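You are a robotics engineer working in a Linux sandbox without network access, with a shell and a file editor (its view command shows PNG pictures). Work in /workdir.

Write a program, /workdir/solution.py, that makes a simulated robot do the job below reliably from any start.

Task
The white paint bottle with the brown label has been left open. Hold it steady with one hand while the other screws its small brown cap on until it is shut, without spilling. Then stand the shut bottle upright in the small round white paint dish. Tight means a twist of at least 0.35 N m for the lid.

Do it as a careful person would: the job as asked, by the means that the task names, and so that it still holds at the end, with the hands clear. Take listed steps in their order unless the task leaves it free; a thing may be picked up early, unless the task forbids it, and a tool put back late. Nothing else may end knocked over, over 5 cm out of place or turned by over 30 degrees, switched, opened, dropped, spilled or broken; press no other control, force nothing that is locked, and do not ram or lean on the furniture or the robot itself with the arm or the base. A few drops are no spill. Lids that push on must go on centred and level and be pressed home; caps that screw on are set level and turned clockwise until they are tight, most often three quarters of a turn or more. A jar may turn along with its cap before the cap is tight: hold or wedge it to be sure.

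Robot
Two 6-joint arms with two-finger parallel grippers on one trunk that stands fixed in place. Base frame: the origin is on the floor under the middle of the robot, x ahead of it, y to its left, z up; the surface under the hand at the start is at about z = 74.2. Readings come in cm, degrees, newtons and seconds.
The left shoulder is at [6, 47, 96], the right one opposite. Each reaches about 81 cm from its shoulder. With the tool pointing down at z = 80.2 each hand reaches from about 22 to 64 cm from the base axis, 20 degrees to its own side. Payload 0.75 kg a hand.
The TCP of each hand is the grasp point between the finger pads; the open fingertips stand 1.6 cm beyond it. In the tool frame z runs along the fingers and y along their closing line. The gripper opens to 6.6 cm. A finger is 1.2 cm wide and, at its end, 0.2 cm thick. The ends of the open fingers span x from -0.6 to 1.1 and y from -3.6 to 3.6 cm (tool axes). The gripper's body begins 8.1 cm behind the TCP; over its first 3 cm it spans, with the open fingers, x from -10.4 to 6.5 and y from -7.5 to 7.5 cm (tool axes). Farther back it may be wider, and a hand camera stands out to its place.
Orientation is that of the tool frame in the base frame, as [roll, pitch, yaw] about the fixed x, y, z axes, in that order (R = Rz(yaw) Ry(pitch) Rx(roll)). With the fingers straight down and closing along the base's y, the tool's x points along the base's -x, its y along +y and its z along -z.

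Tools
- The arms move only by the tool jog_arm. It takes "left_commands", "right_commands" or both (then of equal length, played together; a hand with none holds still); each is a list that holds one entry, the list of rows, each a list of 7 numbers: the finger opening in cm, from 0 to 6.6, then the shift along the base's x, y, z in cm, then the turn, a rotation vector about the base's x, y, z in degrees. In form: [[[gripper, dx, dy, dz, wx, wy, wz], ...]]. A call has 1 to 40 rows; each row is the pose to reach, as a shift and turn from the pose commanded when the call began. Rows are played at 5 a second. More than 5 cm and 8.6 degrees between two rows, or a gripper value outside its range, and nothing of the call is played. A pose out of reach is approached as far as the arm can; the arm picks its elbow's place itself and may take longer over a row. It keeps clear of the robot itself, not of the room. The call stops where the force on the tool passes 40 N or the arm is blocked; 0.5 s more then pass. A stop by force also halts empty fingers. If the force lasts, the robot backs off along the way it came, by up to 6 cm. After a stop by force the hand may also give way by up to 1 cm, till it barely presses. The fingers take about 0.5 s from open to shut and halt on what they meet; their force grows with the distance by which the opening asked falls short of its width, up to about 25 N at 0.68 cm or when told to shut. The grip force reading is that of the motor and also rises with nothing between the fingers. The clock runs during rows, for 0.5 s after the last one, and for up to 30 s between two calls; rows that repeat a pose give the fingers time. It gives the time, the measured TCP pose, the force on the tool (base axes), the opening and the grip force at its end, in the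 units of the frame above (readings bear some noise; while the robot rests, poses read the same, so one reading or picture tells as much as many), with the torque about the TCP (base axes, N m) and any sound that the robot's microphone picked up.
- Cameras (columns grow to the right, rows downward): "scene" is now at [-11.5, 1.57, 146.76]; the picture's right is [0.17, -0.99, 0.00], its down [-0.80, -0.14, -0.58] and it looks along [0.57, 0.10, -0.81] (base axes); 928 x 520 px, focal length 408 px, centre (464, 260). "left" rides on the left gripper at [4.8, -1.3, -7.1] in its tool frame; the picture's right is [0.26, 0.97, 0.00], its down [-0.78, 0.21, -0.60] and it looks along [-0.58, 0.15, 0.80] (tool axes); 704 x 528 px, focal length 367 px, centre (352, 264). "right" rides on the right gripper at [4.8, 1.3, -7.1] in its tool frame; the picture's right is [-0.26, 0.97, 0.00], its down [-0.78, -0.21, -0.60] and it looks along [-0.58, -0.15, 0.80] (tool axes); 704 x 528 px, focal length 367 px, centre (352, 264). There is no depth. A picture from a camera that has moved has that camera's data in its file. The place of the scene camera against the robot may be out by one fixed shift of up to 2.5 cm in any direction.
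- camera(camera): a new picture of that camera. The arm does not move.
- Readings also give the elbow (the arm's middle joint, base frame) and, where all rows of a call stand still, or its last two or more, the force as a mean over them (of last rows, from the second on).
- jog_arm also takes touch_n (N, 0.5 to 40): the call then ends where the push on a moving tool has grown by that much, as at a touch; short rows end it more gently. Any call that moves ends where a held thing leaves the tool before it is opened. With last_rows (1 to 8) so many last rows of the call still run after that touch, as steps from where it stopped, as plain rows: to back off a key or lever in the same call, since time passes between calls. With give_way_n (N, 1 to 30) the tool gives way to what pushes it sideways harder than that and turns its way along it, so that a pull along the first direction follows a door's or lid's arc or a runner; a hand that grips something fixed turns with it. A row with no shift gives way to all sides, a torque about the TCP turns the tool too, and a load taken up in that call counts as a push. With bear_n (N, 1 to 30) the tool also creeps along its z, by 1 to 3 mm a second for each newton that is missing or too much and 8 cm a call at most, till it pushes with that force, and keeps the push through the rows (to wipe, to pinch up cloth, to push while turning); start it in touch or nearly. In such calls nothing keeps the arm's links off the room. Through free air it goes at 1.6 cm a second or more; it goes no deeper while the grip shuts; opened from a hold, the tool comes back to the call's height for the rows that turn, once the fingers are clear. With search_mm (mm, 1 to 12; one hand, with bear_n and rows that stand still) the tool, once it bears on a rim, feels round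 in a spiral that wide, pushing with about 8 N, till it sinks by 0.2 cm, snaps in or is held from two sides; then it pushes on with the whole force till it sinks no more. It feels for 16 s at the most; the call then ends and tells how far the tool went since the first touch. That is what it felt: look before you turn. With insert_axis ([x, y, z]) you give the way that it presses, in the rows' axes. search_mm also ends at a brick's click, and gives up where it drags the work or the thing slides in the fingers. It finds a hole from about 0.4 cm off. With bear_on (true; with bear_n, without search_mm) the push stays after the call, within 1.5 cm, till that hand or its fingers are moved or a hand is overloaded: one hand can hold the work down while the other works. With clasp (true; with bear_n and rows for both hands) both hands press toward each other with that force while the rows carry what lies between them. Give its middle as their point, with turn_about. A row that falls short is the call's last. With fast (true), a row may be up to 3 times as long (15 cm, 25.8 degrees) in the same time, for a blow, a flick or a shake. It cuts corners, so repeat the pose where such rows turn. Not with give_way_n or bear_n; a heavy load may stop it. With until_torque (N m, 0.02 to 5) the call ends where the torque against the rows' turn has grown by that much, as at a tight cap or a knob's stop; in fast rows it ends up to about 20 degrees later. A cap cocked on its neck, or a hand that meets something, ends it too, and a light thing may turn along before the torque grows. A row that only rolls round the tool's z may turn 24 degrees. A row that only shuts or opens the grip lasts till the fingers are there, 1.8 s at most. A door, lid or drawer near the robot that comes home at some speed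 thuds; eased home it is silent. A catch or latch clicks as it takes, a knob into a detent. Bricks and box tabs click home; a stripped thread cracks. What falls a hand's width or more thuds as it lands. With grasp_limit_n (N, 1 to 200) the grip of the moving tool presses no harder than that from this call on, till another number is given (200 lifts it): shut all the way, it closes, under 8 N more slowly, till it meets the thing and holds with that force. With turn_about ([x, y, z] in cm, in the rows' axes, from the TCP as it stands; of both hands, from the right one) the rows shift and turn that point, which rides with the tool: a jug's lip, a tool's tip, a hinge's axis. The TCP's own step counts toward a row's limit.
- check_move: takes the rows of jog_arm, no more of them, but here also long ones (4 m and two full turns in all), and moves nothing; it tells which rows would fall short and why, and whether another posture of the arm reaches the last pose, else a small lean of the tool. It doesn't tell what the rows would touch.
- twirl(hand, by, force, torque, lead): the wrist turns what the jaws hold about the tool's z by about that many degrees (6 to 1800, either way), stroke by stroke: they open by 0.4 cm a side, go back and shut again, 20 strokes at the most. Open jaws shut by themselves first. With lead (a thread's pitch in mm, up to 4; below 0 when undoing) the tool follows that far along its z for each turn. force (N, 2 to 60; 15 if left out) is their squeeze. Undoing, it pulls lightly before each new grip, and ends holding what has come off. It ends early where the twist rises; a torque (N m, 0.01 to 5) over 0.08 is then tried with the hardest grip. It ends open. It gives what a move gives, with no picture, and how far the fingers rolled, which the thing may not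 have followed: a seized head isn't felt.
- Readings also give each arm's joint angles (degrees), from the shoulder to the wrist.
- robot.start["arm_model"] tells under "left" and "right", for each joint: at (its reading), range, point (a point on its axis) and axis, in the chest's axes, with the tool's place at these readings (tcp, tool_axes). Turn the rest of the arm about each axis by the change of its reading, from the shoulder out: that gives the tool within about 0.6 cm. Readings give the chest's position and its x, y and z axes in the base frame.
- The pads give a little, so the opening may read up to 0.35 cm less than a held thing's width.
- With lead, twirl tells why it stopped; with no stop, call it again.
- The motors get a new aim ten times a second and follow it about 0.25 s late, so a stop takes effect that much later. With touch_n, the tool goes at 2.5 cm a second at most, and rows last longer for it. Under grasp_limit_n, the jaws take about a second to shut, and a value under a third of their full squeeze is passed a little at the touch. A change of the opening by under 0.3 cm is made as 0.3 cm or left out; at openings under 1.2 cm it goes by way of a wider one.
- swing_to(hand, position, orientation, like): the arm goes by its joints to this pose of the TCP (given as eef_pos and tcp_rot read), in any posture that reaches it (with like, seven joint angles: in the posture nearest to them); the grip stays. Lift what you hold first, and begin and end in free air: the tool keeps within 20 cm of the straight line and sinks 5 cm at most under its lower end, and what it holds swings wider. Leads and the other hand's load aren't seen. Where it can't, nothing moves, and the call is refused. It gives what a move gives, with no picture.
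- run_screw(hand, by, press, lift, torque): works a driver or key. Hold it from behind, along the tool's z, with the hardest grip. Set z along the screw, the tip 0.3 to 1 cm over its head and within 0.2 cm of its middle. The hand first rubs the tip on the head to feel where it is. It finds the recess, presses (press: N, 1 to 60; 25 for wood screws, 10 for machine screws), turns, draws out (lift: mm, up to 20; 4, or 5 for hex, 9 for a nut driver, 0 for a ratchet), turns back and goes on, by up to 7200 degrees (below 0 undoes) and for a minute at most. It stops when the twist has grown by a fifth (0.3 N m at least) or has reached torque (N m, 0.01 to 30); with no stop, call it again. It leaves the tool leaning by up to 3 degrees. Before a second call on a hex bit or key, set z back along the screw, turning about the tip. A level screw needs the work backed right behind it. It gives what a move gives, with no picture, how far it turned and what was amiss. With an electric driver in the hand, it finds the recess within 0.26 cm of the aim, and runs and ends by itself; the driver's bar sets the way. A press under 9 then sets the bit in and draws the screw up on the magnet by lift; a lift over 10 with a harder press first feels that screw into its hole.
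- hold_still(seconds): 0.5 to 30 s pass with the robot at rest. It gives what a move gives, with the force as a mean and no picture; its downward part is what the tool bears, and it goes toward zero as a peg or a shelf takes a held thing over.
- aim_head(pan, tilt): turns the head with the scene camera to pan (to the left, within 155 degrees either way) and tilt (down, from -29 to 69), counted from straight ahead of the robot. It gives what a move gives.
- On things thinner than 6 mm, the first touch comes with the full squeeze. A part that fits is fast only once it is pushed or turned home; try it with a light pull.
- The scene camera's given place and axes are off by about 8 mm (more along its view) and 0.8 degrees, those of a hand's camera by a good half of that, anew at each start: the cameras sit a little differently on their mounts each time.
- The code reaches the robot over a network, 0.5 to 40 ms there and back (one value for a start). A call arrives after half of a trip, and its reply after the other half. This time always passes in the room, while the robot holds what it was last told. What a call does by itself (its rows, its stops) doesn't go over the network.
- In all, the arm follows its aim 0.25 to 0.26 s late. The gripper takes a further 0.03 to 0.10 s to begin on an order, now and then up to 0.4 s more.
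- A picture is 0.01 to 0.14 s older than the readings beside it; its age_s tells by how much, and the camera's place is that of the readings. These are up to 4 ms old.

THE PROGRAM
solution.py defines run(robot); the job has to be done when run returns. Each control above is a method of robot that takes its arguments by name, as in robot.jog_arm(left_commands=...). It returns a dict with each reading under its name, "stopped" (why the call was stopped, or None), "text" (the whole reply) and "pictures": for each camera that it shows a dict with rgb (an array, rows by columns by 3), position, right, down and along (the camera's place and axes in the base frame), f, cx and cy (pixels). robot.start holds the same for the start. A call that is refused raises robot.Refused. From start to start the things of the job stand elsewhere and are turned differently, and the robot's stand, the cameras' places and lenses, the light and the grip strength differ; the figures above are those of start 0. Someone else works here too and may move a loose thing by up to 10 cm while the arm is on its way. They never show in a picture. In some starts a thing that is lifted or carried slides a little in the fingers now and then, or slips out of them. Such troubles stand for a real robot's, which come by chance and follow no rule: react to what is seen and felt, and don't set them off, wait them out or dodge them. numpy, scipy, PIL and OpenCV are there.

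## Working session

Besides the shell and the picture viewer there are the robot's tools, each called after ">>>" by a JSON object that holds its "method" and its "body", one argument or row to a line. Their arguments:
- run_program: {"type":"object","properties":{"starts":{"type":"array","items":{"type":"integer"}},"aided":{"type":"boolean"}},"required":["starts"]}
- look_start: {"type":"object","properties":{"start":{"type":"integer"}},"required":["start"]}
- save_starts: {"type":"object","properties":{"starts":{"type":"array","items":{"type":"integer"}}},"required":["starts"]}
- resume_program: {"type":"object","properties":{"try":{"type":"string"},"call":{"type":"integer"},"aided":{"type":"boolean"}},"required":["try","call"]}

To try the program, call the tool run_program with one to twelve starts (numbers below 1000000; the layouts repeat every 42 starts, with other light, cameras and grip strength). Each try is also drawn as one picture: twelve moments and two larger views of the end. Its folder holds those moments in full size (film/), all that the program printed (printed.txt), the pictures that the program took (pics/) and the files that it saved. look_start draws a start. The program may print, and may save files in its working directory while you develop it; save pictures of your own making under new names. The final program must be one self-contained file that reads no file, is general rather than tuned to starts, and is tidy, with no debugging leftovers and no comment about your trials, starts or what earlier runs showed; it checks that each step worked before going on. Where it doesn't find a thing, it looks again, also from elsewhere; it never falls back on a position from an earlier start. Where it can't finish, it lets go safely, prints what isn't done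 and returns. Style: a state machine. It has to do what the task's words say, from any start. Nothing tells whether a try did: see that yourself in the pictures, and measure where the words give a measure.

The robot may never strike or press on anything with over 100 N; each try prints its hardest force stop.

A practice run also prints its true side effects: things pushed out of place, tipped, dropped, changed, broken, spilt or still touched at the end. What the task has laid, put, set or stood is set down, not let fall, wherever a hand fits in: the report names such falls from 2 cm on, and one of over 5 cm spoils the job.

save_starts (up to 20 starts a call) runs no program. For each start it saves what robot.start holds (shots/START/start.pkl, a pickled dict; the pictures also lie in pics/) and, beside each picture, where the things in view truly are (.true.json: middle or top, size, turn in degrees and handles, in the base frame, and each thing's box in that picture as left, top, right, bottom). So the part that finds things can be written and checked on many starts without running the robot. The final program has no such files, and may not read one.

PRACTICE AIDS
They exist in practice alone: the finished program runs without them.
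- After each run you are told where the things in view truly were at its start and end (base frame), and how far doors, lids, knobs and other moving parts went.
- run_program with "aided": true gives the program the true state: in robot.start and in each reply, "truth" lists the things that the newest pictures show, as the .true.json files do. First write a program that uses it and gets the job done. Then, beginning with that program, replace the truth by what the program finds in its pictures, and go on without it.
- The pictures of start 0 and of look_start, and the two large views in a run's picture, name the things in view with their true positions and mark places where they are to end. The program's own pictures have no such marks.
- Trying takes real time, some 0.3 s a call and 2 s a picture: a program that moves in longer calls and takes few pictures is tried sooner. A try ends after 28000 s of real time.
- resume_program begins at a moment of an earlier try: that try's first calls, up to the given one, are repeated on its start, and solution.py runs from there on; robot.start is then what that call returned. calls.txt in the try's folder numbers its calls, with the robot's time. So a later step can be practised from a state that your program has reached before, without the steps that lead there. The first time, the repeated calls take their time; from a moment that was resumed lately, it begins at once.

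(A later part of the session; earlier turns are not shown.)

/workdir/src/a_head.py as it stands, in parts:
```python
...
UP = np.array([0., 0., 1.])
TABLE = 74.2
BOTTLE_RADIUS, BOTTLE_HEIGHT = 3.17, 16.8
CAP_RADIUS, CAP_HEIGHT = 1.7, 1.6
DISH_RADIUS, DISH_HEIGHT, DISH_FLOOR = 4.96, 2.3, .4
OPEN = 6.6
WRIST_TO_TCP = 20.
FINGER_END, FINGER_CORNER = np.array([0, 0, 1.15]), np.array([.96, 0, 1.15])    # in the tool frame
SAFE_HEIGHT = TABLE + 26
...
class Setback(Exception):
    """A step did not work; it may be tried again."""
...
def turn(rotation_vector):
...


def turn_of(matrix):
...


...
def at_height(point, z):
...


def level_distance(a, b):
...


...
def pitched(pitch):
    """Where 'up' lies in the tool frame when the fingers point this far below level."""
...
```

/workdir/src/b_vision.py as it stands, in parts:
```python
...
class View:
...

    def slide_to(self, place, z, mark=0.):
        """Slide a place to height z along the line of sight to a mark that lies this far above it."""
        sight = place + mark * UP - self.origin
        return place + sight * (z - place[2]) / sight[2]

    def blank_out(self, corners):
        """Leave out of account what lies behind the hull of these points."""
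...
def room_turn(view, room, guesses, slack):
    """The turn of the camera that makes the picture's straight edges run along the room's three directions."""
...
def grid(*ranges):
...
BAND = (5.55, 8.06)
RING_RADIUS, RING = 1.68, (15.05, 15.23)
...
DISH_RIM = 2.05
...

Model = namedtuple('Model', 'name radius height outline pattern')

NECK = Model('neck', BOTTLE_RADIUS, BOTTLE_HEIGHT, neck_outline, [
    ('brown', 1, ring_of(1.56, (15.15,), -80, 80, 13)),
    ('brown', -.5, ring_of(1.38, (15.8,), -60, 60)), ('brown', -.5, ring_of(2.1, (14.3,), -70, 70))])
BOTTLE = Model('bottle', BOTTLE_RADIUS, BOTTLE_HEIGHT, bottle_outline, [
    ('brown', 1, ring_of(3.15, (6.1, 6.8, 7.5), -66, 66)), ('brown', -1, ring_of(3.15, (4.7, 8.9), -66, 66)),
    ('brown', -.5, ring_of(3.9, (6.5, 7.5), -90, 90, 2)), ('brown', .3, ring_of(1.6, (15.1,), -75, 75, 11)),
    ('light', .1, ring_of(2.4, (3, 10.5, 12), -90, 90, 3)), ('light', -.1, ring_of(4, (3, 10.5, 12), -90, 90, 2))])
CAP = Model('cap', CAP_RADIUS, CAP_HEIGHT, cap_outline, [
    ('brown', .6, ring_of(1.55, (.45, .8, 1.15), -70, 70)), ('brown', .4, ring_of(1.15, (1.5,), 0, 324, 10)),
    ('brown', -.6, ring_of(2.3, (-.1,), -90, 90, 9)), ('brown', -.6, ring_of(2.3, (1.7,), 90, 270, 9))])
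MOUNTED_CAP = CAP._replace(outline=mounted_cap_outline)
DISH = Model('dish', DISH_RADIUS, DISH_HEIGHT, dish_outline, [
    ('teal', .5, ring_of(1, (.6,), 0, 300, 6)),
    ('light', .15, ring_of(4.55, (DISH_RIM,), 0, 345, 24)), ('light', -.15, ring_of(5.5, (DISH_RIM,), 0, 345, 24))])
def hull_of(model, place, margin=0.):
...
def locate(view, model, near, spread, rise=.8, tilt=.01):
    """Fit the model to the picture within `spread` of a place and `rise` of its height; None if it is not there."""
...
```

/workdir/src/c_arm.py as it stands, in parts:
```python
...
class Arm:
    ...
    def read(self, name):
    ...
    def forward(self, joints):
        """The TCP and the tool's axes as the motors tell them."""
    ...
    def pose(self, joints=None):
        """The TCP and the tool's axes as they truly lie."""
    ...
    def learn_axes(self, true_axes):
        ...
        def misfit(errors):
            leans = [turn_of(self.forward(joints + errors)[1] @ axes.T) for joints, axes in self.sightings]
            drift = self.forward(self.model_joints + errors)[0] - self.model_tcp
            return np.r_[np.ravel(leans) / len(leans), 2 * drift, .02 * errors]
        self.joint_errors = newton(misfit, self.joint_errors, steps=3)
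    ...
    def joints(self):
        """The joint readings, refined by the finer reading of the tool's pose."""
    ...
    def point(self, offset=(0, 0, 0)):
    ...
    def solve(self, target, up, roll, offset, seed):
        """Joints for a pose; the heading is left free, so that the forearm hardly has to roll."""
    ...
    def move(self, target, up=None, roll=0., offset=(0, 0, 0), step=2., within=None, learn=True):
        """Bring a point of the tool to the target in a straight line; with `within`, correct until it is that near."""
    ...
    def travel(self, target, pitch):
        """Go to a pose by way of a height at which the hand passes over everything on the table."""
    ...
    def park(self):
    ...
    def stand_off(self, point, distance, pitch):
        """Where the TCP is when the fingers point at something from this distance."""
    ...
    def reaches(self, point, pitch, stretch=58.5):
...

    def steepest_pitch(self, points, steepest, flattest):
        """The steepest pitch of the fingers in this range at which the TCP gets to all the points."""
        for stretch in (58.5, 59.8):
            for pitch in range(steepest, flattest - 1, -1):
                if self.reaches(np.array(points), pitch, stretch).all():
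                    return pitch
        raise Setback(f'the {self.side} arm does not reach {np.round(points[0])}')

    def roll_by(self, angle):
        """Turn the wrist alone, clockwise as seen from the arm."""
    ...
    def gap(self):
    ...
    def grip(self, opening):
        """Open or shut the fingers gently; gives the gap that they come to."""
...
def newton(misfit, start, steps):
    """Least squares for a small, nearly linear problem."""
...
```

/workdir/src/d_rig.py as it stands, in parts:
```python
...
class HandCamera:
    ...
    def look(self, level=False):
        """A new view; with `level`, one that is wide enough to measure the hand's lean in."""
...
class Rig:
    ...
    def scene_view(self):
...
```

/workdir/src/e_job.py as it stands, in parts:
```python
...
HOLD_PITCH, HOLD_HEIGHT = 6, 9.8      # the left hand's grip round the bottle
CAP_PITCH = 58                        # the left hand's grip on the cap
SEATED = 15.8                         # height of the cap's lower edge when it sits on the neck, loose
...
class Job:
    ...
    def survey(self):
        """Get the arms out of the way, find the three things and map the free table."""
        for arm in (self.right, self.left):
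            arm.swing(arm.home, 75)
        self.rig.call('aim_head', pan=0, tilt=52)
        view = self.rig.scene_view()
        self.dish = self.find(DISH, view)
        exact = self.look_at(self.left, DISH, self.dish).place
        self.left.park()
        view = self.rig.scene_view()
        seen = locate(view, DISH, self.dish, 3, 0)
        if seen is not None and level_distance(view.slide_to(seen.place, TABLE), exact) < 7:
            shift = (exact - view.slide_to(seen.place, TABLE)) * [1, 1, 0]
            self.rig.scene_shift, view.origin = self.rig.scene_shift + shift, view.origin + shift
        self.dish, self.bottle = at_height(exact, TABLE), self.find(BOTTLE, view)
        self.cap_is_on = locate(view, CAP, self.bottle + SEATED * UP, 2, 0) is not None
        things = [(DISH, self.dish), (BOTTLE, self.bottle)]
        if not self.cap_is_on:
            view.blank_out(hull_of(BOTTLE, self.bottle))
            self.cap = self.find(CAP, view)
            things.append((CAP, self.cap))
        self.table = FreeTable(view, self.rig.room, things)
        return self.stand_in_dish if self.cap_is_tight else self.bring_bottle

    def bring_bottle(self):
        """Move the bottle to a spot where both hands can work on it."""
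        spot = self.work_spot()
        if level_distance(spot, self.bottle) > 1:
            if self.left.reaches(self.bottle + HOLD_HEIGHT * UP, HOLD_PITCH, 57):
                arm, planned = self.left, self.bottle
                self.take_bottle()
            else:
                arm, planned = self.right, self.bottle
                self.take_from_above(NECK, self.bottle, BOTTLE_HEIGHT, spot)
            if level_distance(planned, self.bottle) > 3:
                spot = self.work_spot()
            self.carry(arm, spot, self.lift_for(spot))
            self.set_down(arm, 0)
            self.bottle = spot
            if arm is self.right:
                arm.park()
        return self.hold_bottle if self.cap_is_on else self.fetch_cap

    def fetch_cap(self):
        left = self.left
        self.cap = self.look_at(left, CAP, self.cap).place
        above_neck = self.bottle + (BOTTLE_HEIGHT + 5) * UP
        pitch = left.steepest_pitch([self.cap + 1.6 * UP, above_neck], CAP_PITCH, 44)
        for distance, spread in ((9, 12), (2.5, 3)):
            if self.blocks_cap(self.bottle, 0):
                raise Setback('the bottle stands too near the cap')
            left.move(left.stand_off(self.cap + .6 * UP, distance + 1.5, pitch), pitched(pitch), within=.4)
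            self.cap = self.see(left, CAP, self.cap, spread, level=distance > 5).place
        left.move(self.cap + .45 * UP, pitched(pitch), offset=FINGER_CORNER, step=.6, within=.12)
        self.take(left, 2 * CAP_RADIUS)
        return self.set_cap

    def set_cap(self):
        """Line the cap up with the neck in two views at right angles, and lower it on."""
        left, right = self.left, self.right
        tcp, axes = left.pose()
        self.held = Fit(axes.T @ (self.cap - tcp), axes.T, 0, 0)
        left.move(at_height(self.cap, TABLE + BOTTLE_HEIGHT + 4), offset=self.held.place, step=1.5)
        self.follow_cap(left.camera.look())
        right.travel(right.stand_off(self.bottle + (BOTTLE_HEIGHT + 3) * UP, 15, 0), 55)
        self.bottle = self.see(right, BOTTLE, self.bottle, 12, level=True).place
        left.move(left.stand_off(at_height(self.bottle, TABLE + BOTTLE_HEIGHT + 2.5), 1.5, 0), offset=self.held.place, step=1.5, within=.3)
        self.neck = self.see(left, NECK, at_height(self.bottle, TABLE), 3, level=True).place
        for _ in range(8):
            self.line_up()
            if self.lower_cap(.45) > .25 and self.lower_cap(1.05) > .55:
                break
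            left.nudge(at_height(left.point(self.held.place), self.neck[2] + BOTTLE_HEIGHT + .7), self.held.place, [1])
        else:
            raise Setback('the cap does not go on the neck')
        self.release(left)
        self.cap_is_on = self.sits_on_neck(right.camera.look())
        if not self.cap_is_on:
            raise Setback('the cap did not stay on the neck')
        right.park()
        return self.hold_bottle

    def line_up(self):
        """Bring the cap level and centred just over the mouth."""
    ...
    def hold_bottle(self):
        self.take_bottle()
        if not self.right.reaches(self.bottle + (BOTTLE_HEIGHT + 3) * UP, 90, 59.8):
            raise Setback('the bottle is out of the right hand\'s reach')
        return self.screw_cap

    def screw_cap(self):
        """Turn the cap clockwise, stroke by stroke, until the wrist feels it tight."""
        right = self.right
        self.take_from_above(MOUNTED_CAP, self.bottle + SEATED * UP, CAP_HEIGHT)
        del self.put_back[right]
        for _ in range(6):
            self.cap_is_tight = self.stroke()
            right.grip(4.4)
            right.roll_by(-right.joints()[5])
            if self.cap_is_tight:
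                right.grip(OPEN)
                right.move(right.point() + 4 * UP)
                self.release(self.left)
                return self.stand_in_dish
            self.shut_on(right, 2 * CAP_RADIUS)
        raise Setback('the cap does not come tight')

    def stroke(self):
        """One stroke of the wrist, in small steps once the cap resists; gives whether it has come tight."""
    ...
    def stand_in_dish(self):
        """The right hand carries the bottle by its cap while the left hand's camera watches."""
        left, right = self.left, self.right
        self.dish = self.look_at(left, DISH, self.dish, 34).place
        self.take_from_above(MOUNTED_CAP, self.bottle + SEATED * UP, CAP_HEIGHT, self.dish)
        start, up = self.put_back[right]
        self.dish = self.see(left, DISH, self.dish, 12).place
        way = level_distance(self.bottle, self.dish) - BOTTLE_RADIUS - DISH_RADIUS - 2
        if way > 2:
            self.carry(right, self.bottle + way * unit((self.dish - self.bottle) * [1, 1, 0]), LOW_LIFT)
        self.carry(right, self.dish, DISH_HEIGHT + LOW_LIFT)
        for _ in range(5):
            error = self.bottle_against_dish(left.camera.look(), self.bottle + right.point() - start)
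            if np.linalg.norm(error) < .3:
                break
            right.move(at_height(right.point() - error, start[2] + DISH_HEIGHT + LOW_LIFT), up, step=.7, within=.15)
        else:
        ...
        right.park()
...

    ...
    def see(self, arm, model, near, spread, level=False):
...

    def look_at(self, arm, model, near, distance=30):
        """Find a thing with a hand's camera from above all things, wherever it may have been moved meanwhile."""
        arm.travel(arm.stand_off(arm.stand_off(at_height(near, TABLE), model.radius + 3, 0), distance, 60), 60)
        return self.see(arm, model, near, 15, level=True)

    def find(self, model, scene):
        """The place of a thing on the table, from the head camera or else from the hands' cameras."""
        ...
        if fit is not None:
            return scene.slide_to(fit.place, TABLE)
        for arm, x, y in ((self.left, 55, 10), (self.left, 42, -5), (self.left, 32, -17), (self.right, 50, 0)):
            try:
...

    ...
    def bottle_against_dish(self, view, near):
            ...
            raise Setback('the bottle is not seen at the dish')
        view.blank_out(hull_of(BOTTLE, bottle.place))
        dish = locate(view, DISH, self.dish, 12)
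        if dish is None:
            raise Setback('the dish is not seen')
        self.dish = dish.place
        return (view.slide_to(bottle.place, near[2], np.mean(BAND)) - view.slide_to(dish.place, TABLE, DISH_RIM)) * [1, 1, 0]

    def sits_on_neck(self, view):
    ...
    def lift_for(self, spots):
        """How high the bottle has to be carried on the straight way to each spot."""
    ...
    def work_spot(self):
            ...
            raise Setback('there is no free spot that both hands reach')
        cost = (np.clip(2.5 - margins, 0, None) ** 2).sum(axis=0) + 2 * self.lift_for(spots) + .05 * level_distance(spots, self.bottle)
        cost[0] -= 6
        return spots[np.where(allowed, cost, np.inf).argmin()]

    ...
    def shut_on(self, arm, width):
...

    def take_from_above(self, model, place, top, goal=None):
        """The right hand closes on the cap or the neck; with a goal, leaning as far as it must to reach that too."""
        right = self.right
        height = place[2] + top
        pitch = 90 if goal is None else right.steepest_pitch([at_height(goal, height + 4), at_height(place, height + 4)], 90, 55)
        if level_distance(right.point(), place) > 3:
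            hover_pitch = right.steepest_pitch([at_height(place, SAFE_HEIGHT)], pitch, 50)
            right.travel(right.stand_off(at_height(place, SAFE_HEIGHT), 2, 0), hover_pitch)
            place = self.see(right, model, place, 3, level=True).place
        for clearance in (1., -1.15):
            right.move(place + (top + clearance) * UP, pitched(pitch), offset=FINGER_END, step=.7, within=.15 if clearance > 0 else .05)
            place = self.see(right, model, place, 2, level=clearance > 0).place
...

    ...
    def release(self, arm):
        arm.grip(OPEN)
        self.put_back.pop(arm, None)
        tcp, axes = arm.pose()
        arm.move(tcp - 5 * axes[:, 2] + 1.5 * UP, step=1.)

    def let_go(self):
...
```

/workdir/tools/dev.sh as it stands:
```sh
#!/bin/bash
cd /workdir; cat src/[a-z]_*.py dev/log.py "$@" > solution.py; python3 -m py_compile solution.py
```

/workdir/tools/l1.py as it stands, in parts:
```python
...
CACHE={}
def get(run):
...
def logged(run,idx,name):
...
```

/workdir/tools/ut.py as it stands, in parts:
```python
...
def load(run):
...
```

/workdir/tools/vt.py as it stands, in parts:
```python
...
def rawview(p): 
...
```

```bash
cd /workdir/tools && cat > j5.py <<'E'
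# cache measured axes per levelled look
from l1 import *
class R: pass
out={}
for run in [r.split('/')[-1] for a in sys.argv[1:] for r in sorted(glob.glob(f'/workdir/runs/{a}*'))]:
    try: L,N=get(run)
    except Exception as e: print(run,e); continue
    p=[e['pictures']['scene'] for n,k,e in L if n=='camera' and 'scene' in e['pictures']][0]
    room=turn([0,0,-turn_of(turn(room_turn(rawview(p),np.eye(3),grid([0],[0],np.arange(-45.,45)),np.array([1,1,100]))))[2]])
    for side in ('left','right'):
        r=R(); r.readings=dict(L[0][2]); arm=Arm(r,side); rec=[]
        for n in [n for n in N if n[0]=='look' and n[2]==side and n[3]][:16]:
            m=[m for m in N if m[0]=='locate' and m[1]==n[1]]
            if not m or len(m[0])<12: continue
            m=m[0]; v,_=logged(run,n[1],m[2])
            T,A=n[8]; off,ax=A.T@(v.origin-T),A.T@v.axes
            tcp,axes=arm.forward(n[7]); v.axes=axes@ax
            c=room_turn(v,room,grid(*[np.arange(-9,10.)]*3),4.)
            local=None if m[9] is None else A.T@(m[9][0]-T)
            rec.append((n[1],n[7],turn(c)@axes,local,m[10],m[2]))
        st={k:v for k,v in L[0][2].items() if k!='pictures'}
        st['pictures']=L[0][2]['pictures']
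        out[run,side]=(st,rec)
    CACHE.clear()
pickle.dump(out,open('/tmp/sight.pkl','wb'))
E
time python3 j5.py 019 020 021
cat > j6.py <<'E'
from l1 import *
class R: pass
D=pickle.load(open('/tmp/sight.pkl','rb'))
def test(prior,dw,ref,mean,verbose=False,skewp=None):
    allc,alle,first=[],[],[]
    for (run,side),(st,rec) in D.items():
        r=R(); r.readings=dict(st); arm=Arm(r,side)
        q0=arm.model_joints if ref=='start' else arm.solve(np.array([38,.2*arm.shoulder[1],85]),pitched(80),0,np.zeros(3),arm.joints())
        t0=arm.forward(q0)[0]; S=[]; err=np.zeros(6); skew=np.eye(3); cs=[]; es=[]
        for idx,q,A,local,truth,name in rec:
            c=turn_of(A@(arm.forward(q+err)[1]@skew).T); S.append((q,A))
            def misfit(e):
                leans=[turn_of(arm.forward(j+e)[1]@a.T) for j,a in S]
                return np.r_[np.ravel(leans)/len(S)**mean, dw*(arm.forward(q0+e)[0]-t0), prior*e]
            err=newton(misfit,err,3); skew=arm.forward(q+err)[1].T@A
            if len(S)>1: cs.append(np.abs(c).max())
            if local is not None and truth is not None: es.append(arm.forward(q+err)[0]+A@local-truth)
        if cs: allc.append(max(cs))
        if es: alle.append(np.sqrt((np.array(es)[:,:2]**2).sum(1).mean()))
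        if verbose: print(run,side[0],err.round(1),np.round(cs,1),'%.2f'%alle[-1])
    print(prior,dw,ref,mean,'maxc: mean %.2f top'%np.mean(allc),np.sort(allc)[-5:].round(1),'rms mean %.2f med %.2f'%(np.mean(alle),np.median(alle)))
if __name__=='__main__':
    for prior in (.02,.1,.25,.5,100):
        for dw in (2,.7,0): test(prior,dw,'q0',.5)
E
time python3 j6.py
```

```text
0.02 2 q0 0.5 maxc: mean 1.02 top [1.7 1.8 2.  3.1 4.9] rms mean 0.62 med 0.47
0.02 0.7 q0 0.5 maxc: mean 0.99 top [1.4 1.7 1.9 3.1 4.8] rms mean 0.68 med 0.57
0.02 0 q0 0.5 maxc: mean 0.88 top [1.4 2.  2.1 2.2 2.3] rms mean 0.92 med 0.85
0.1 2 q0 0.5 maxc: mean 0.84 top [1.4 1.5 1.7 2.5 2.9] rms mean 0.62 med 0.48
0.1 0.7 q0 0.5 maxc: mean 0.81 top [1.4 1.5 1.7 2.3 2.4] rms mean 0.67 med 0.57
0.1 0 q0 0.5 maxc: mean 0.95 top [1.5 2.  2.2 2.2 2.3] rms mean 0.89 med 0.87
0.25 2 q0 0.5 maxc: mean 0.87 top [1.5 1.6 1.8 1.9 2. ] rms mean 0.61 med 0.49
0.25 0.7 q0 0.5 maxc: mean 0.89 top [1.7 1.7 1.9 1.9 2.1] rms mean 0.68 med 0.60
0.25 0 q0 0.5 maxc: mean 0.99 top [1.6 1.9 2.2 2.3 2.4] rms mean 0.87 med 0.80
0.5 2 q0 0.5 maxc: mean 1.08 top [1.9 1.9 2.  2.3 2.9] rms mean 0.62 med 0.50
0.5 0.7 q0 0.5 maxc: mean 1.06 top [1.9 2.  2.1 2.4 2.9] rms mean 0.72 med 0.62
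0.5 0 q0 0.5 maxc: mean 1.07 top [1.8 2.  2.2 2.4 3. ] rms mean 0.84 med 0.74
100 2 q0 0.5 maxc: mean 2.15 top [3.6 3.6 5.2 5.8 8.6] rms mean 0.76 med 0.65
100 0.7 q0 0.5 maxc: mean 2.15 top [3.6 3.6 5.2 5.8 8.6] rms mean 0.76 med 0.65
100 0 q0 0.5 maxc: mean 2.15 top [3.6 3.6 5.2 5.8 8.6] rms mean 0.76 med 0.65
real	2m9.056s
user	2m2.860s
sys	0m0.898s

real	1m1.280s
user	1m0.079s
sys	0m0.075s
```

```bash
cd /workdir/tools && python3 -c "
from j6 import *
test(.2,2,'start',.5); test(.2,4,'q0',.5); test(.2,2,'q0',.5,True)"
```

```text
0.2 2 start 0.5 maxc: mean 0.88 top [1.4 1.5 1.6 1.7 1.9] rms mean 0.64 med 0.53
0.2 4 q0 0.5 maxc: mean 0.84 top [1.5 1.7 1.8 1.8 2. ] rms mean 0.61 med 0.48
019_start0 l [ 0.5  0.  -0.  -1.7  0.1 -1.3] [0.1 0.1 0.2 0.1 0.2] 0.50
019_start0 r [-0.2 -1.2  2.4  0.6 -3.9  1.7] [0.2] 1.03
019_start10 l [-0.1 -0.1  0.2  0.1 -0.3  1.5] [0.1 0.1 0.2 0.3 0.5 0.2 0.3 0.  0. ] 0.58
019_start10 r [-1.   0.4 -0.7  3.5  1.2 -3.5] [0.1 0.8 0.1 0.1] 0.79
019_start29 l [0. 0. 0. 0. 0. 0.] [] 0.79
019_start29 r [-0.7 -0.3  0.6  2.3 -1.   2.1] [] 0.48
019_start7 l [ 0.2 -0.5  0.9 -0.1 -1.4  1.8] [1.  0.2] 0.88
019_start7 r [-0.1 -1.   1.9  0.4 -3.1  1.9] [] 1.21
020_start0 l [ 0.6  0.  -0.  -1.8  0.  -1.3] [0.1 0.1 0.1 0.1 0.1 0.1 0.1 0.1 0.2 0.4 0.1 0.1] 0.34
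020_start0 r [-0.1 -1.2  2.3  0.3 -3.8  2.1] [0.9 0.1 0.  0.1 0. ] 0.70
020_start16 l [-0.7  0.4 -0.8  2.1  1.3 -3. ] [0.3 1.2 0.2 0.3 0.1 0.1 0.1 0.6 0.9 0.4 0.6 0.3 0.4 0.4 0.2] 0.36
020_start16 r [ 0.5  1.5 -2.9 -1.6  4.7 -0.7] [0.6 0.2 0.1] 0.93
020_start19 l [-0.3 -0.3  0.7  0.7 -1.1 -3.6] [0.1 1.5 0.4 0.3 0.1 0.2 0.1 0.6 0.3 0.5 0.1 0.2] 1.86
020_start19 r [-0.1 -0.3  0.6  0.4 -0.9  0.6] [1.7 0.2 0.1 0.1 0.1] 0.29
020_start29 l [-0.1 -0.3  0.6  1.2 -1.1 -0.7] [0.4 0.6 0.7 0.4 0.9 0.4 0.5] 0.38
020_start29 r [-0.8 -0.2  0.5  2.5 -0.8  2. ] [0.3 0.2 0.3 0.2 0.2] 0.15
020_start5 l [-0.7 -0.5  1.   1.7 -1.7 -1.1] [0.1 1.5 0.2 0.2 0.1 0.1 0.5 0.2 0.3] 0.52
020_start5 r [0. 0. 0. 0. 0. 0.] [] 0.52
020_start7 l [ 0.1 -0.5  1.   0.2 -1.7  1.3] [0.3 1.  0.2 0.7 0.1 0.2 0.1 0.5 0.4 0.2 0.5 0.4 0.5] 0.36
020_start7 r [-0.1 -0.9  1.7  0.2 -2.8  1.9] [0.4 0.1 0.6] 0.88
021_start11 l [ 0.7  0.1 -0.2 -2.1  0.4 -2.3] [0.2 0.4 0.1 0.4 0.1 0.1 0.1 0.2 0.2 0.2] 0.47
021_start11 r [-0.  -0.2  0.4 -0.1 -0.6  1.9] [0.6 0.2 0.1] 0.32
021_start12 l [-0.1  0.  -0.   0.3  0.   2.1] [0.2 0.5 0.2 0.2 0.2 0.2 0.2 0.1 0.2 0.3] 0.31
021_start12 r [-0.9  0.5 -0.9  2.8  1.5  0.9] [0.5 0.2 0.2] 0.51
021_start13 l [ 1.   0.9 -1.7 -3.3  2.7  0.9] [0.4 0.1 0.2 0.4 0.5 0.1 0.3 0.1 0.2 0.1 0.2 0.1 0.3 0.2 0.3] 1.29
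021_start13 r [ 1.   0.5 -0.9 -3.2  1.5 -1.9] [0.4 0.1 0.2 0.2] 0.38
021_start4 l [-1.2  0.  -0.   3.2  0.1  1. ] [0.4 1.7 0.6 0.4 0.2 0.2 0.1 0.2 0.8 0.4 0.5 0.3 0.2 0.1 0.2] 0.28
021_start4 r [ 1.1 -1.2  2.4 -3.8 -3.9 -0.9] [0.2 0.1 0.2 1.1 0.2 0.1] 1.02
021_start5 l [-0.6 -0.5  1.   1.5 -1.6 -1. ] [0.1 1.2 0.5 0.3 0.9 1.  0.3 0.6 0.2 0.4] 0.50
021_start5 r [-0.6 -0.   0.1  2.2 -0.1 -2.5] [0.8 0.3 0.2] 0.29
021_start6 l [ 0.1  0.6 -1.2 -0.1  2.   1. ] [0.2 0.8 0.3 0.2 0.1 0.1 0.1 0.1 0.4 0.3] 0.57
021_start6 r [ 0.2 -0.1  0.2 -0.6 -0.4 -2.5] [0.2 0.2 0.1] 0.21
021_start8 l [ 2.   0.1  0.1 -6.   0.1 -0.3] [0.2 1.8 0.8 0.8 0.3 0.2 0.4 0.4 0.5 0.7 0.2 0.3 0.2 0.9 0.7] 1.16
021_start8 r [-0.3 -0.5  1.   1.  -1.6 -2.6] [2.  0.2] 0.36
021_start9 l [ 0.7  0.1 -0.3 -2.4  0.4  0.7] [0.1 0.2 0.3 0.4 0.  0.2 0.2 0.2 0.2 0.4] 0.45
021_start9 r [-0.1 -0.6  1.2  0.4 -1.9 -1.7] [0.8 0.2 0.2] 0.31
0.2 2 q0 0.5 maxc: mean 0.84 top [1.5 1.7 1.7 1.8 2. ] rms mean 0.61 med 0.49
```

```bash
cd /workdir && python3 - <<'E'
import re
def sub(path, old, new):
    s=open(path).read(); assert s.count(old)==1,(path,old,s.count(old)); open(path,'w').write(s.replace(old,new))
A='src/c_arm.py'; J='src/e_job.py'
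sub(A,"np.ravel(leans) / len(leans), 2 * drift, .02 * errors","np.ravel(leans) / len(leans) ** .5, 2 * drift, .2 * errors")
sub(A,'''    def steepest_pitch(self, points, steepest, flattest):
        """The steepest pitch of the fingers in this range at which the TCP gets to all the points."""
        for stretch in (58.5, 59.8):
            for pitch in range(steepest, flattest - 1, -1):
                if self.reaches(np.array(points), pitch, stretch).all():
                    return pitch
        raise Setback(f'the {self.side} arm does not reach {np.round(points[0])}')
''','''    def steepest_pitch(self, point, steepest, flattest, stretch=58.5):
        """The steepest pitch of the fingers in this range at which the arm gets to the point without stretching farther."""
        if not self.reaches(point, flattest, FULL_STRETCH):
            raise Setback(f'the {self.side} arm does not reach {np.round(point)}')
        return next((pitch for pitch in range(steepest, flattest, -1) if self.reaches(point, pitch, stretch)), flattest)
''')
sub('src/a_head.py',"WRIST_TO_TCP = 20.\n","WRIST_TO_TCP, FULL_STRETCH = 20., 59.8    # the stretch runs from the shoulder to the wrist\n")
sub(J,'''        self.dish = self.find(DISH, view)
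        exact = self.look_at(self.left, DISH, self.dish).place
        self.left.park()
        view = self.rig.scene_view()
        seen = locate(view, DISH, self.dish, 3, 0)
        if seen is not None and level_distance(view.slide_to(seen.place, TABLE), exact) < 7:
            shift = (exact - view.slide_to(seen.place, TABLE)) * [1, 1, 0]
            self.rig.scene_shift, view.origin = self.rig.scene_shift + shift, view.origin + shift
        self.dish, self.bottle = at_height(exact, TABLE), self.find(BOTTLE, view)
        self.cap_is_on = locate(view, CAP, self.bottle + SEATED * UP, 2, 0) is not None
        things = [(DISH, self.dish), (BOTTLE, self.bottle)]
        if not self.cap_is_on:
            view.blank_out(hull_of(BOTTLE, self.bottle))
            self.cap = self.find(CAP, view)
''','''        before = self.find(BOTTLE, view)
        exact = self.look_at(self.left, BOTTLE, before).place
        self.left.park()
        view = self.rig.scene_view()
        self.bottle = self.find(BOTTLE, view)
        shift = min(exact - before, exact - self.bottle, key=np.linalg.norm) * [1, 1, 0]
        if np.linalg.norm(shift) < 4.5:
            self.rig.scene_shift, view.origin, self.bottle = self.rig.scene_shift + shift, view.origin + shift, self.bottle + shift
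        self.cap_is_on = locate(view, CAP, self.bottle + SEATED * UP, 2, 0) is not None
        view.blank_out(hull_of(BOTTLE, self.bottle))
        self.dish = self.find(DISH, view)
        things = [(DISH, self.dish), (BOTTLE, self.bottle)]
        if not self.cap_is_on:
            self.cap = self.find(CAP, view)
''')
sub(J,'''        pitch = left.steepest_pitch([self.cap + 1.6 * UP, above_neck], CAP_PITCH, 44)
''','''        pitch = min(left.steepest_pitch(self.cap + 1.6 * UP, *CAP_PITCHES), left.steepest_pitch(above_neck, *CAP_PITCHES, 54))
''')
sub(J,"CAP_PITCH = 58                        # the left hand's grip on the cap","CAP_PITCHES = 58, 44                  # the left hand's grip on the cap, at its steepest and flattest")
sub(J,'''        for _ in range(8):
            self.line_up()''','''        for _ in range(12):
            self.line_up()''')
sub(J,'''        self.take_from_above(MOUNTED_CAP, self.bottle + SEATED * UP, CAP_HEIGHT)
        del self.put_back[right]
        for _ in range(6):
            self.cap_is_tight = self.stroke()
            right.grip(4.4)
            right.roll_by(-right.joints()[5])
            if self.cap_is_tight:
                right.grip(OPEN)
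                right.move(right.point() + 4 * UP)
                self.release(self.left)
                return self.stand_in_dish
            self.shut_on(right, 2 * CAP_RADIUS)
''','''        self.take_from_above(MOUNTED_CAP, self.bottle + SEATED * UP, CAP_HEIGHT, 1.15)
        del self.put_back[right]
        for _ in range(6):
            self.cap_is_tight = self.stroke()
            right.grip(4.4)
            right.roll_by(-right.joints()[5])
            if self.cap_is_tight:
                self.release(right)
                self.release(self.left)
                return self.stand_in_dish
            self.shut_on(right, 2 * CAP_RADIUS)
''')
sub(J,"90, 59.8):","90, FULL_STRETCH):")
sub(J,"self.take_from_above(NECK, self.bottle, BOTTLE_HEIGHT, spot)","self.take_from_above(NECK, self.bottle, BOTTLE_HEIGHT, 1.15, spot)")
sub(J,'''        self.dish = self.look_at(left, DISH, self.dish, 34).place
        self.take_from_above(MOUNTED_CAP, self.bottle + SEATED * UP, CAP_HEIGHT, self.dish)
        start, up = self.put_back[right]
        self.dish = self.see(left, DISH, self.dish, 12).place
        way = level_distance(self.bottle, self.dish) - BOTTLE_RADIUS - DISH_RADIUS - 2
        if way > 2:
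''','''        self.aim_at(left, DISH, self.dish, 34)
        self.follow_dish(left.camera.look(level=True), self.bottle)
        self.take_from_above(MOUNTED_CAP, self.bottle + SEATED * UP, CAP_HEIGHT, 1.9, self.dish)
        start, up = self.put_back[right]
        dish_is_seen = self.follow_dish(left.camera.look(), self.bottle)
        way = level_distance(self.bottle, self.dish) - BOTTLE_RADIUS - DISH_RADIUS - 2
        if dish_is_seen and way > 2:
''')
sub(J,'''    def look_at(self, arm, model, near, distance=30):
        """Find a thing with a hand's camera from above all things, wherever it may have been moved meanwhile."""
        arm.travel(arm.stand_off(arm.stand_off(at_height(near, TABLE), model.radius + 3, 0), distance, 60), 60)
        return''','''    def aim_at(self, arm, model, place, distance):
        arm.travel(arm.stand_off(arm.stand_off(at_height(place, TABLE), model.radius + 3, 0), distance, 60), 60)

    def look_at(self, arm, model, near, distance=30):
        """Find a thing with a hand's camera from above all things, wherever it may have been moved meanwhile."""
        self.aim_at(arm, model, near, distance)
        return''')
sub(J,'''            return scene.slide_to(fit.place, TABLE)
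''','''            return scene.slide_to(fit.place, TABLE, model.mark)
''')
sub(J,'''        view.blank_out(hull_of(BOTTLE, bottle.place))
        dish = locate(view, DISH, self.dish, 12)
        if dish is None:
            raise Setback('the dish is not seen')
        self.dish = dish.place
        return (view.slide_to(bottle.place, near[2], np.mean(BAND)) - view.slide_to(dish.place, TABLE, DISH_RIM)) * [1, 1, 0]
''','''        if not self.follow_dish(view, bottle.place):
            raise Setback('the dish is not seen')
        return (view.slide_to(bottle.place, near[2], BOTTLE.mark) - view.slide_to(self.dish, TABLE, DISH.mark)) * [1, 1, 0]

    def follow_dish(self, view, bottle):
        """Find the dish again, as far as the bottle leaves it in sight; gives whether it is seen."""
        view.blank_out(hull_of(BOTTLE, bottle, .2))
        dish = locate(view, DISH, self.dish, 12)
        if dish is not None:
            self.dish = dish.place
        return dish is not None
''')
sub(J,'''    def take_from_above(self, model, place, top, goal=None):
        """The right hand closes on the cap or the neck; with a goal, leaning as far as it must to reach that too."""
        right = self.right
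        height = place[2] + top
        pitch = 90 if goal is None else right.steepest_pitch([at_height(goal, height + 4), at_height(place, height + 4)], 90, 55)
        if level_distance(right.point(), place) > 3:
            hover_pitch = right.steepest_pitch([at_height(place, SAFE_HEIGHT)], pitch, 50)
            right.travel(right.stand_off(at_height(place, SAFE_HEIGHT), 2, 0), hover_pitch)
            place = self.see(right, model, place, 3, level=True).place
        for clearance in (1., -1.15):
''','''    def take_from_above(self, model, place, top, depth, goal=None):
        """The right hand closes on the cap or the neck; with a goal, leaning as far as it must to reach that too."""
        right = self.right
        pitch = 90 if goal is None else min(right.steepest_pitch(at_height(end, place[2] + top + 4), 90, 55) for end in (place, goal))
        if level_distance(right.point(), place) > 3:
            hover_pitch = right.steepest_pitch(at_height(place, SAFE_HEIGHT), pitch, 50)
            right.travel(right.stand_off(at_height(place, SAFE_HEIGHT), 2, 0), hover_pitch)
            place = self.see(right, model, place, 3, level=True).place
        for clearance in (1., -depth):
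''')
sub(J,'''        arm.grip(OPEN)
        self.put_back.pop(arm, None)
        tcp, axes = arm.pose()
        arm.move(tcp - 5 * axes[:, 2] + 1.5 * UP, step=1.)
''','''        """Open the fingers a little, draw them away slowly, and only then open them wide."""
        arm.grip(arm.opening or min(arm.gap() + 1, OPEN))
        self.put_back.pop(arm, None)
        tcp, axes = arm.pose()
        arm.move(tcp - 4.5 * axes[:, 2] + UP, step=.4)
        arm.grip(OPEN)
''')
sub(J,"+ 2 * self.lift_for(spots) + .05 * level_distance(spots, self.bottle)\n","+ 2 * self.lift_for(spots)\n        cost += .05 * level_distance(spots, self.bottle) + .5 * np.clip(from_left - 62, 0, None)\n")
V='src/b_vision.py'
sub(V,"Model = namedtuple('Model', 'name radius height outline pattern')","Model = namedtuple('Model', 'name radius height mark outline pattern')    # mark: the height of its plainest feature")
sub(V,"BOTTLE_HEIGHT, neck_outline","BOTTLE_HEIGHT, RING[1], neck_outline")
sub(V,"BOTTLE_HEIGHT, bottle_outline","BOTTLE_HEIGHT, np.mean(BAND), bottle_outline")
sub(V,"CAP_HEIGHT, cap_outline","CAP_HEIGHT, CAP_HEIGHT / 2, cap_outline")
sub(V,"DISH_HEIGHT, dish_outline","DISH_HEIGHT, DISH_RIM, dish_outline")
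sub(V,"def slide_to(self, place, z, mark=0.):","def slide_to(self, place, z, mark):")
E
tools/dev.sh; cat tools/w3.py; cat tools/vt.py | head -40
```

```text
from vt import *
from w1 import layout,LS,RS
np.set_printoptions(precision=1,suppress=True,linewidth=200)
for s in range(42):
    T=layout(s); b,d=T['sepia wash bottle'],T['paint dish']; c=T.get('lid')
    p=pickle.load(open(f'/workdir/shots/{s}/start.pkl','rb'))['pictures']['scene']
    v=rawview(p); v.axes=turn(room_turn(v,ROOM,[np.zeros(3)],1.))@v.axes
    f=locate(v,DISH,at_height(d,TABLE),6,0)
    v.origin=v.origin+at_height(d,TABLE)-f.place
    b,d=at_height(b,TABLE),at_height(d,TABLE)
    t=FreeTable(v,ROOM,[(DISH,d),(BOTTLE,b)]+([] if c is None else [(CAP,at_height(c,TABLE))]))
    spots=grid(np.arange(20,70,.5),np.arange(-35,25,.5),[TABLE])
    fl,fr=level_distance(spots,LS),level_distance(spots,RS)
    ahead=unit((spots-LS)*[1,1,0]); fp=spots[:,0]-11*ahead[:,0]-7.5*np.abs(ahead[:,1])-18
    m=np.array([55.5-fr,71.5-fl,fl-50,fp-.5,level_distance(spots,d)-9.1,t.room_at(spots)-3.1])
    w=m.min(0).argmax()
    print(s,'s',t.low[0],t.high[0],'t',-t.high[1],-t.low[1],'d',d[:2],'best',spots[w,:2],m[:,w],'n',(m.min(0)>0).sum())
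import sys,types,time; sys.path.insert(0,'/workdir/tools')
from ut import load,pics,mont,pickle,glob
import warnings; warnings.filterwarnings('ignore')
exec(''.join(open(f).read() for f in sorted(glob.glob('/workdir/src/[a-z]_*.py'))))
ROOM=turn([0,0,45])
def rawview(p): 
    v=View(p,np.array(p['position'],float),squared_up([p['right'],p['down'],p['along']])); v.rgb=p['rgb']; return v
def canvas(view,s=2): return cv2.resize((255*(view.rgb[...,::-1]/255.)**.7).astype(np.uint8),None,fx=s,fy=s,interpolation=cv2.INTER_CUBIC)
def residuals(view,outline_for,fit,span=3):
    o=outline_for((view.origin-fit.place)@fit.axes)
    px,a,b=(view.project(fit.place+(o.points+.01*st)@fit.axes.T) for st in (0,o.along,o.outward))
    n=unit(a-px)[:,::-1]*[1,-1]; n*=np.sign(((b-px)*n).sum(1,keepdims=True))
    e,f,vis=find_edges(view,px,n,o.kinds,span); return o,px,n,e,f,vis
def draw(im,view,outline_for,fit,s=2):
    o,px,n,e,f,vis=residuals(view,outline_for,fit)
    for p,q,ok,v in zip(px,e,f,vis):
        good=ok and np.linalg.norm(p-q)<1
        cv2.circle(im,tuple(np.clip(((p+.5)*s-.5)*16,-1e6,1e6).astype(int).tolist()),24,(0,255,0) if good else (0,0,255) if v else (255,0,0),-1,cv2.LINE_AA,4)
    return px
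def cropto(im,px,s=2,size=480,pad=25):
    px=px[(px>0).all(1)&(px<[im.shape[1]/s,im.shape[0]/s]).all(1)]
    if not len(px): return cv2.resize(im,(size,size))
    c=(px.min(0)+px.max(0))/2*s; w=int((np.ptp(px,axis=0).max()/2+pad)*s)
    return cv2.resize(cv2.getRectSubPix(im,(2*w,2*w),tuple(c.tolist())),(size,size),interpolation=cv2.INTER_AREA)
NAMES={'b':'sepia wash bottle','c':'lid','d':'paint dish'}
HALF={'b':8.4,'c':.8,'d':1.15}
def truth_at(L,i):
    t={}
    for n,kw,e in L[:i+1]:
        for x in e.get('truth') or []: t[x['name']]=x
    return {k:np.array(t[n]['centre'])-[0,0,HALF[k]] for k,n in NAMES.items() if n in t},t
```

>>> {"method": "run_program", "body": {
  "starts": [4,8,13,23,31,34,35,36],
  "aided": true
}}

```text
start 4: the program ran to its end; ended at 300 s after 151 calls; force stops 0; side effects: none; picture: runs/030_start4/film.png
truly, at the start (base frame, cm): sepia wash bottle middle [47.9, -4.9, 82.6], turned -54.0 degrees; paint dish middle [24.9, -15.4, 75.4], turned 56.0 degrees; flatbed scanner scan button middle [36.9, -29.8, 83.5], slid to -0.0 (shut 0.0, open 0.2); scanner lid middle [64.3, -31.7, 85.0], turned to -0.0 degrees (shut 0.0, open 80.0); lid middle [50.9, 5.7, 75.0], turned -45.0 degrees
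truly, at the end (base frame, cm): sepia wash bottle middle [24.7, -15.0, 83.0], turned -55.0 degrees; paint dish middle [24.9, -15.4, 75.4], turned 56.0 degrees; lid middle [24.7, -15.0, 91.0], turned 43.0 degrees; flatbed scanner scan button middle [36.9, -29.8, 83.5], slid to -0.0 (shut 0.0, open 0.2); scanner lid middle [64.3, -31.7, 85.0], turned to -0.0 degrees (shut 0.0, open 80.0)
truly, parts that move: flatbed scanner scan button slides from 0 (shut) to 2 (open) mm: -0 at the start, -0 to -0 on the way, -0 at the end; scanner lid turns from 0 (shut) to 80 (open) degrees: -0 at the start, -0 to -0 on the way, -0 at the end

start 8: the program ran to its end; ended at 305 s after 143 calls; force stops 0; side effects: none; picture: runs/030_start8/film.png
truly, at the start (base frame, cm): sepia wash bottle middle [51.0, 0.5, 82.6], turned 125.0 degrees; paint dish middle [44.3, -17.4, 75.4], turned -54.0 degrees; flatbed scanner scan button middle [47.5, -26.3, 83.5], slid to -0.0 (shut 0.0, open 0.2)
truly, at the end (base frame, cm): sepia wash bottle middle [44.1, -17.3, 83.0], turned 101.0 degrees; paint dish middle [44.3, -17.4, 75.4], turned -54.0 degrees; lid middle [44.1, -17.3, 91.0], turned 5.0 degrees; flatbed scanner scan button middle [47.5, -26.3, 83.5], slid to -0.0 (shut 0.0, open 0.2)
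truly, parts that move: flatbed scanner scan button slides from 0 (shut) to 2 (open) mm: -0 at the start, -0 to -0 on the way, -0 at the end; scanner lid turns from 0 (shut) to 80 (open) degrees: -0 at the start, -0 to -0 on the way, -0 at the end

start 13: the program ran to its end; ended at 309 s after 156 calls; force stops 0; side effects: none; picture: runs/030_start13/film.png
truly, at the start (base frame, cm): sepia wash bottle middle [45.4, 10.6, 82.6], turned 121.0 degrees; paint dish middle [35.2, -11.3, 75.4], turned -166.0 degrees; flatbed scanner scan button middle [40.4, -26.3, 83.5], slid to -0.0 (shut 0.0, open 0.2); lid middle [54.4, 9.2, 75.0], turned -45.0 degrees; scanner lid middle [67.8, -28.2, 85.0], turned to -0.0 degrees (shut 0.0, open 80.0)
truly, at the end (base frame, cm): sepia wash bottle middle [34.8, -10.9, 83.0], turned 95.0 degrees; paint dish middle [35.2, -11.3, 75.4], turned -166.0 degrees; lid middle [34.8, -10.9, 91.0], turned 25.0 degrees; flatbed scanner scan button middle [40.4, -26.3, 83.5], slid to -0.0 (shut 0.0, open 0.2)
truly, parts that move: flatbed scanner scan button slides from 0 (shut) to 2 (open) mm: -0 at the start, -0 to -0 on the way, -0 at the end; scanner lid turns from 0 (shut) to 80 (open) degrees: -0 at the start, -0 to -0 on the way, -0 at the end

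start 23: the program ran to its end; ended at 538 s after 276 calls; force stops 4, the hardest at 40 N; side effects: none; picture: runs/030_start23/film.png
truly, at the start (base frame, cm): sepia wash bottle middle [61.0, 3.9, 82.6], turned 114.0 degrees; paint dish middle [39.5, -3.2, 75.4], turned 7.0 degrees; flatbed scanner scan button middle [40.4, -26.3, 83.5], slid to -0.0 (shut 0.0, open 0.2); lid middle [54.4, 9.2, 75.0], turned -45.0 degrees; scanner lid middle [67.8, -28.2, 85.0], turned to -0.0 degrees (shut 0.0, open 80.0)
truly, at the end (base frame, cm): sepia wash bottle middle [39.8, -2.7, 83.0], turned 92.0 degrees; paint dish middle [39.5, -3.2, 75.4], turned 7.0 degrees; flatbed scanner scan button middle [40.4, -26.3, 83.5], slid to -0.0 (shut 0.0, open 0.2); lid middle [39.8, -2.7, 91.0], turned 36.0 degrees
truly, parts that move: flatbed scanner scan button slides from 0 (shut) to 2 (open) mm: -0 at the start, -0 to -0 on the way, -0 at the end; scanner lid turns from 0 (shut) to 80 (open) degrees: -0 at the start, -0 to -0 on the way, -0 at the end; printer paper drawer slides from 0 (shut) to 306 (open) mm: 0 at the start, 0 to 0 on the way, 0 at the end
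stand_in_dish: the right arm does not reach [ 40.  -3. 100.]
letting go: the right arm does not reach [ 40.  -3. 100.]
stand_in_dish: the right arm was stopped: stopped in row 9 (right hand): the force on the tool passed its limit at 40 N (the readings are from after the stop) (hand on the other arm); the commanded pose is now the measured one
stand_in_dish: the right arm was stopped: stopped in row 4 (right hand): the force on the tool passed its limit at 40 N (the readings are from after the stop) (hand on the other arm); the commanded pose is now the measured one
letting go: the right arm was stopped: stopped in row 7 (right hand): the force on the tool passed its limit at 40 N (the readings are from after the stop) (hand on the other arm); the commanded pose is now the measured one
stand_in_dish: the right arm was stopped: stopped in row 9 (right hand): the force on the tool passed its limit at 40 N (the readings are from after the stop) (hand on the other arm); the commanded pose is now the measured one
Not done: the bottle does not stand in the dish.

start 31: the program ran to its end; ended at 302 s after 146 calls; force stops 0; side effects: none; picture: runs/030_start31/film.png
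truly, at the start (base frame, cm): sepia wash bottle middle [49.1, 13.8, 82.6], turned -19.0 degrees; paint dish middle [33.2, -15.8, 75.4], turned -65.0 degrees; flatbed scanner scan button middle [44.0, -22.8, 83.5], slid to -0.0 (shut 0.0, open 0.2); lid middle [58.0, 12.7, 75.0], turned -45.0 degrees
truly, at the end (base frame, cm): sepia wash bottle middle [32.9, -15.6, 83.0], turned -41.0 degrees; paint dish middle [33.2, -15.8, 75.4], turned -65.0 degrees; lid middle [32.9, -15.6, 91.0], turned 26.0 degrees; flatbed scanner scan button middle [44.0, -22.8, 83.5], slid to -0.0 (shut 0.0, open 0.2)
truly, parts that move: flatbed scanner scan button slides from 0 (shut) to 2 (open) mm: -0 at the start, -0 to -0 on the way, -0 at the end; scanner lid turns from 0 (shut) to 80 (open) degrees: -0 at the start, -0 to -0 on the way, -0 at the end

start 34: the program ran to its end; ended at 585 s after 309 calls; force stops 0; side effects: paint dish was pushed out of place; picture: runs/030_start34/film.png
truly, at the start (base frame, cm): sepia wash bottle middle [45.8, 12.4, 82.6], turned 147.0 degrees; paint dish middle [39.2, 1.3, 75.4], turned 149.0 degrees; flatbed scanner scan button middle [44.0, -22.8, 83.5], slid to -0.0 (shut 0.0, open 0.2); lid middle [58.0, 12.7, 75.0], turned -45.0 degrees; scanner lid middle [71.3, -24.7, 85.0], turned to -0.0 degrees (shut 0.0, open 80.0)
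truly, at the end (base frame, cm): sepia wash bottle middle [30.5, -16.2, 83.0], turned 117.0 degrees; paint dish middle [30.5, -16.2, 75.4], turned 166.0 degrees; lid middle [30.5, -16.2, 91.0], turned 25.0 degrees; flatbed scanner scan button middle [44.0, -22.8, 83.5], slid to -0.0 (shut 0.0, open 0.2)
truly, parts that move: flatbed scanner scan button slides from 0 (shut) to 2 (open) mm: -0 at the start, -0 to -0 on the way, -0 at the end; scanner lid turns from 0 (shut) to 80 (open) degrees: -0 at the start, -0 to -0 on the way, -0 at the end
set_cap: the bottle's neck is not seen under the cap

start 35: the program ran to its end; ended at 361 s after 179 calls; force stops 0; side effects: none; picture: runs/030_start35/film.png
truly, at the start (base frame, cm): sepia wash bottle middle [44.3, -19.4, 82.6], turned -72.0 degrees; paint dish middle [30.6, -14.6, 75.4], turned -2.0 degrees; flatbed scanner scan button middle [47.5, -26.3, 83.5], slid to -0.0 (shut 0.0, open 0.2); lid middle [61.5, 9.2, 75.0], turned -45.0 degrees
truly, at the end (base frame, cm): sepia wash bottle middle [30.3, -13.9, 83.0], turned -55.0 degrees; paint dish middle [30.6, -14.4, 75.4], turned -2.0 degrees; lid middle [30.3, -13.9, 91.0], turned 28.0 degrees; flatbed scanner scan button middle [47.5, -26.3, 83.5], slid to -0.0 (shut 0.0, open 0.2)
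truly, parts that move: flatbed scanner scan button slides from 0 (shut) to 2 (open) mm: -0 at the start, -0 to -0 on the way, -0 at the end; scanner lid turns from 0 (shut) to 80 (open) degrees: -0 at the start, -0 to -0 on the way, -0 at the end
stand_in_dish: the right arm was stopped: stopped in row 17 (right hand): the held thing left the tool; the commanded pose is now the measured one

start 36: the program ran to its end; ended at 314 s after 148 calls; force stops 0; side effects: none; picture: runs/030_start36/film.png
truly, at the start (base frame, cm): sepia wash bottle middle [64.7, 9.8, 82.6], turned 88.0 degrees; paint dish middle [40.4, -2.8, 75.4], turned 124.0 degrees; flatbed scanner scan button middle [44.0, -29.8, 83.5], slid to -0.0 (shut 0.0, open 0.2); lid middle [58.0, 5.7, 75.0], turned -45.0 degrees
truly, at the end (base frame, cm): sepia wash bottle middle [40.5, -2.7, 83.0], turned 54.0 degrees; paint dish middle [40.4, -2.8, 75.4], turned 124.0 degrees; flatbed scanner scan button middle [44.0, -29.8, 83.5], slid to -0.0 (shut 0.0, open 0.2); lid middle [40.5, -2.7, 91.0], turned 24.0 degrees
truly, parts that move: flatbed scanner scan button slides from 0 (shut) to 2 (open) mm: -0 at the start, -0 to -0 on the way, -0 at the end; printer paper drawer slides from 0 (shut) to 306 (open) mm: 0 at the start, 0 to 0 on the way, 0 at the end; scanner lid turns from 0 (shut) to 80 (open) degrees: -0 at the start, -0 to -0 on the way, -0 at the end
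```

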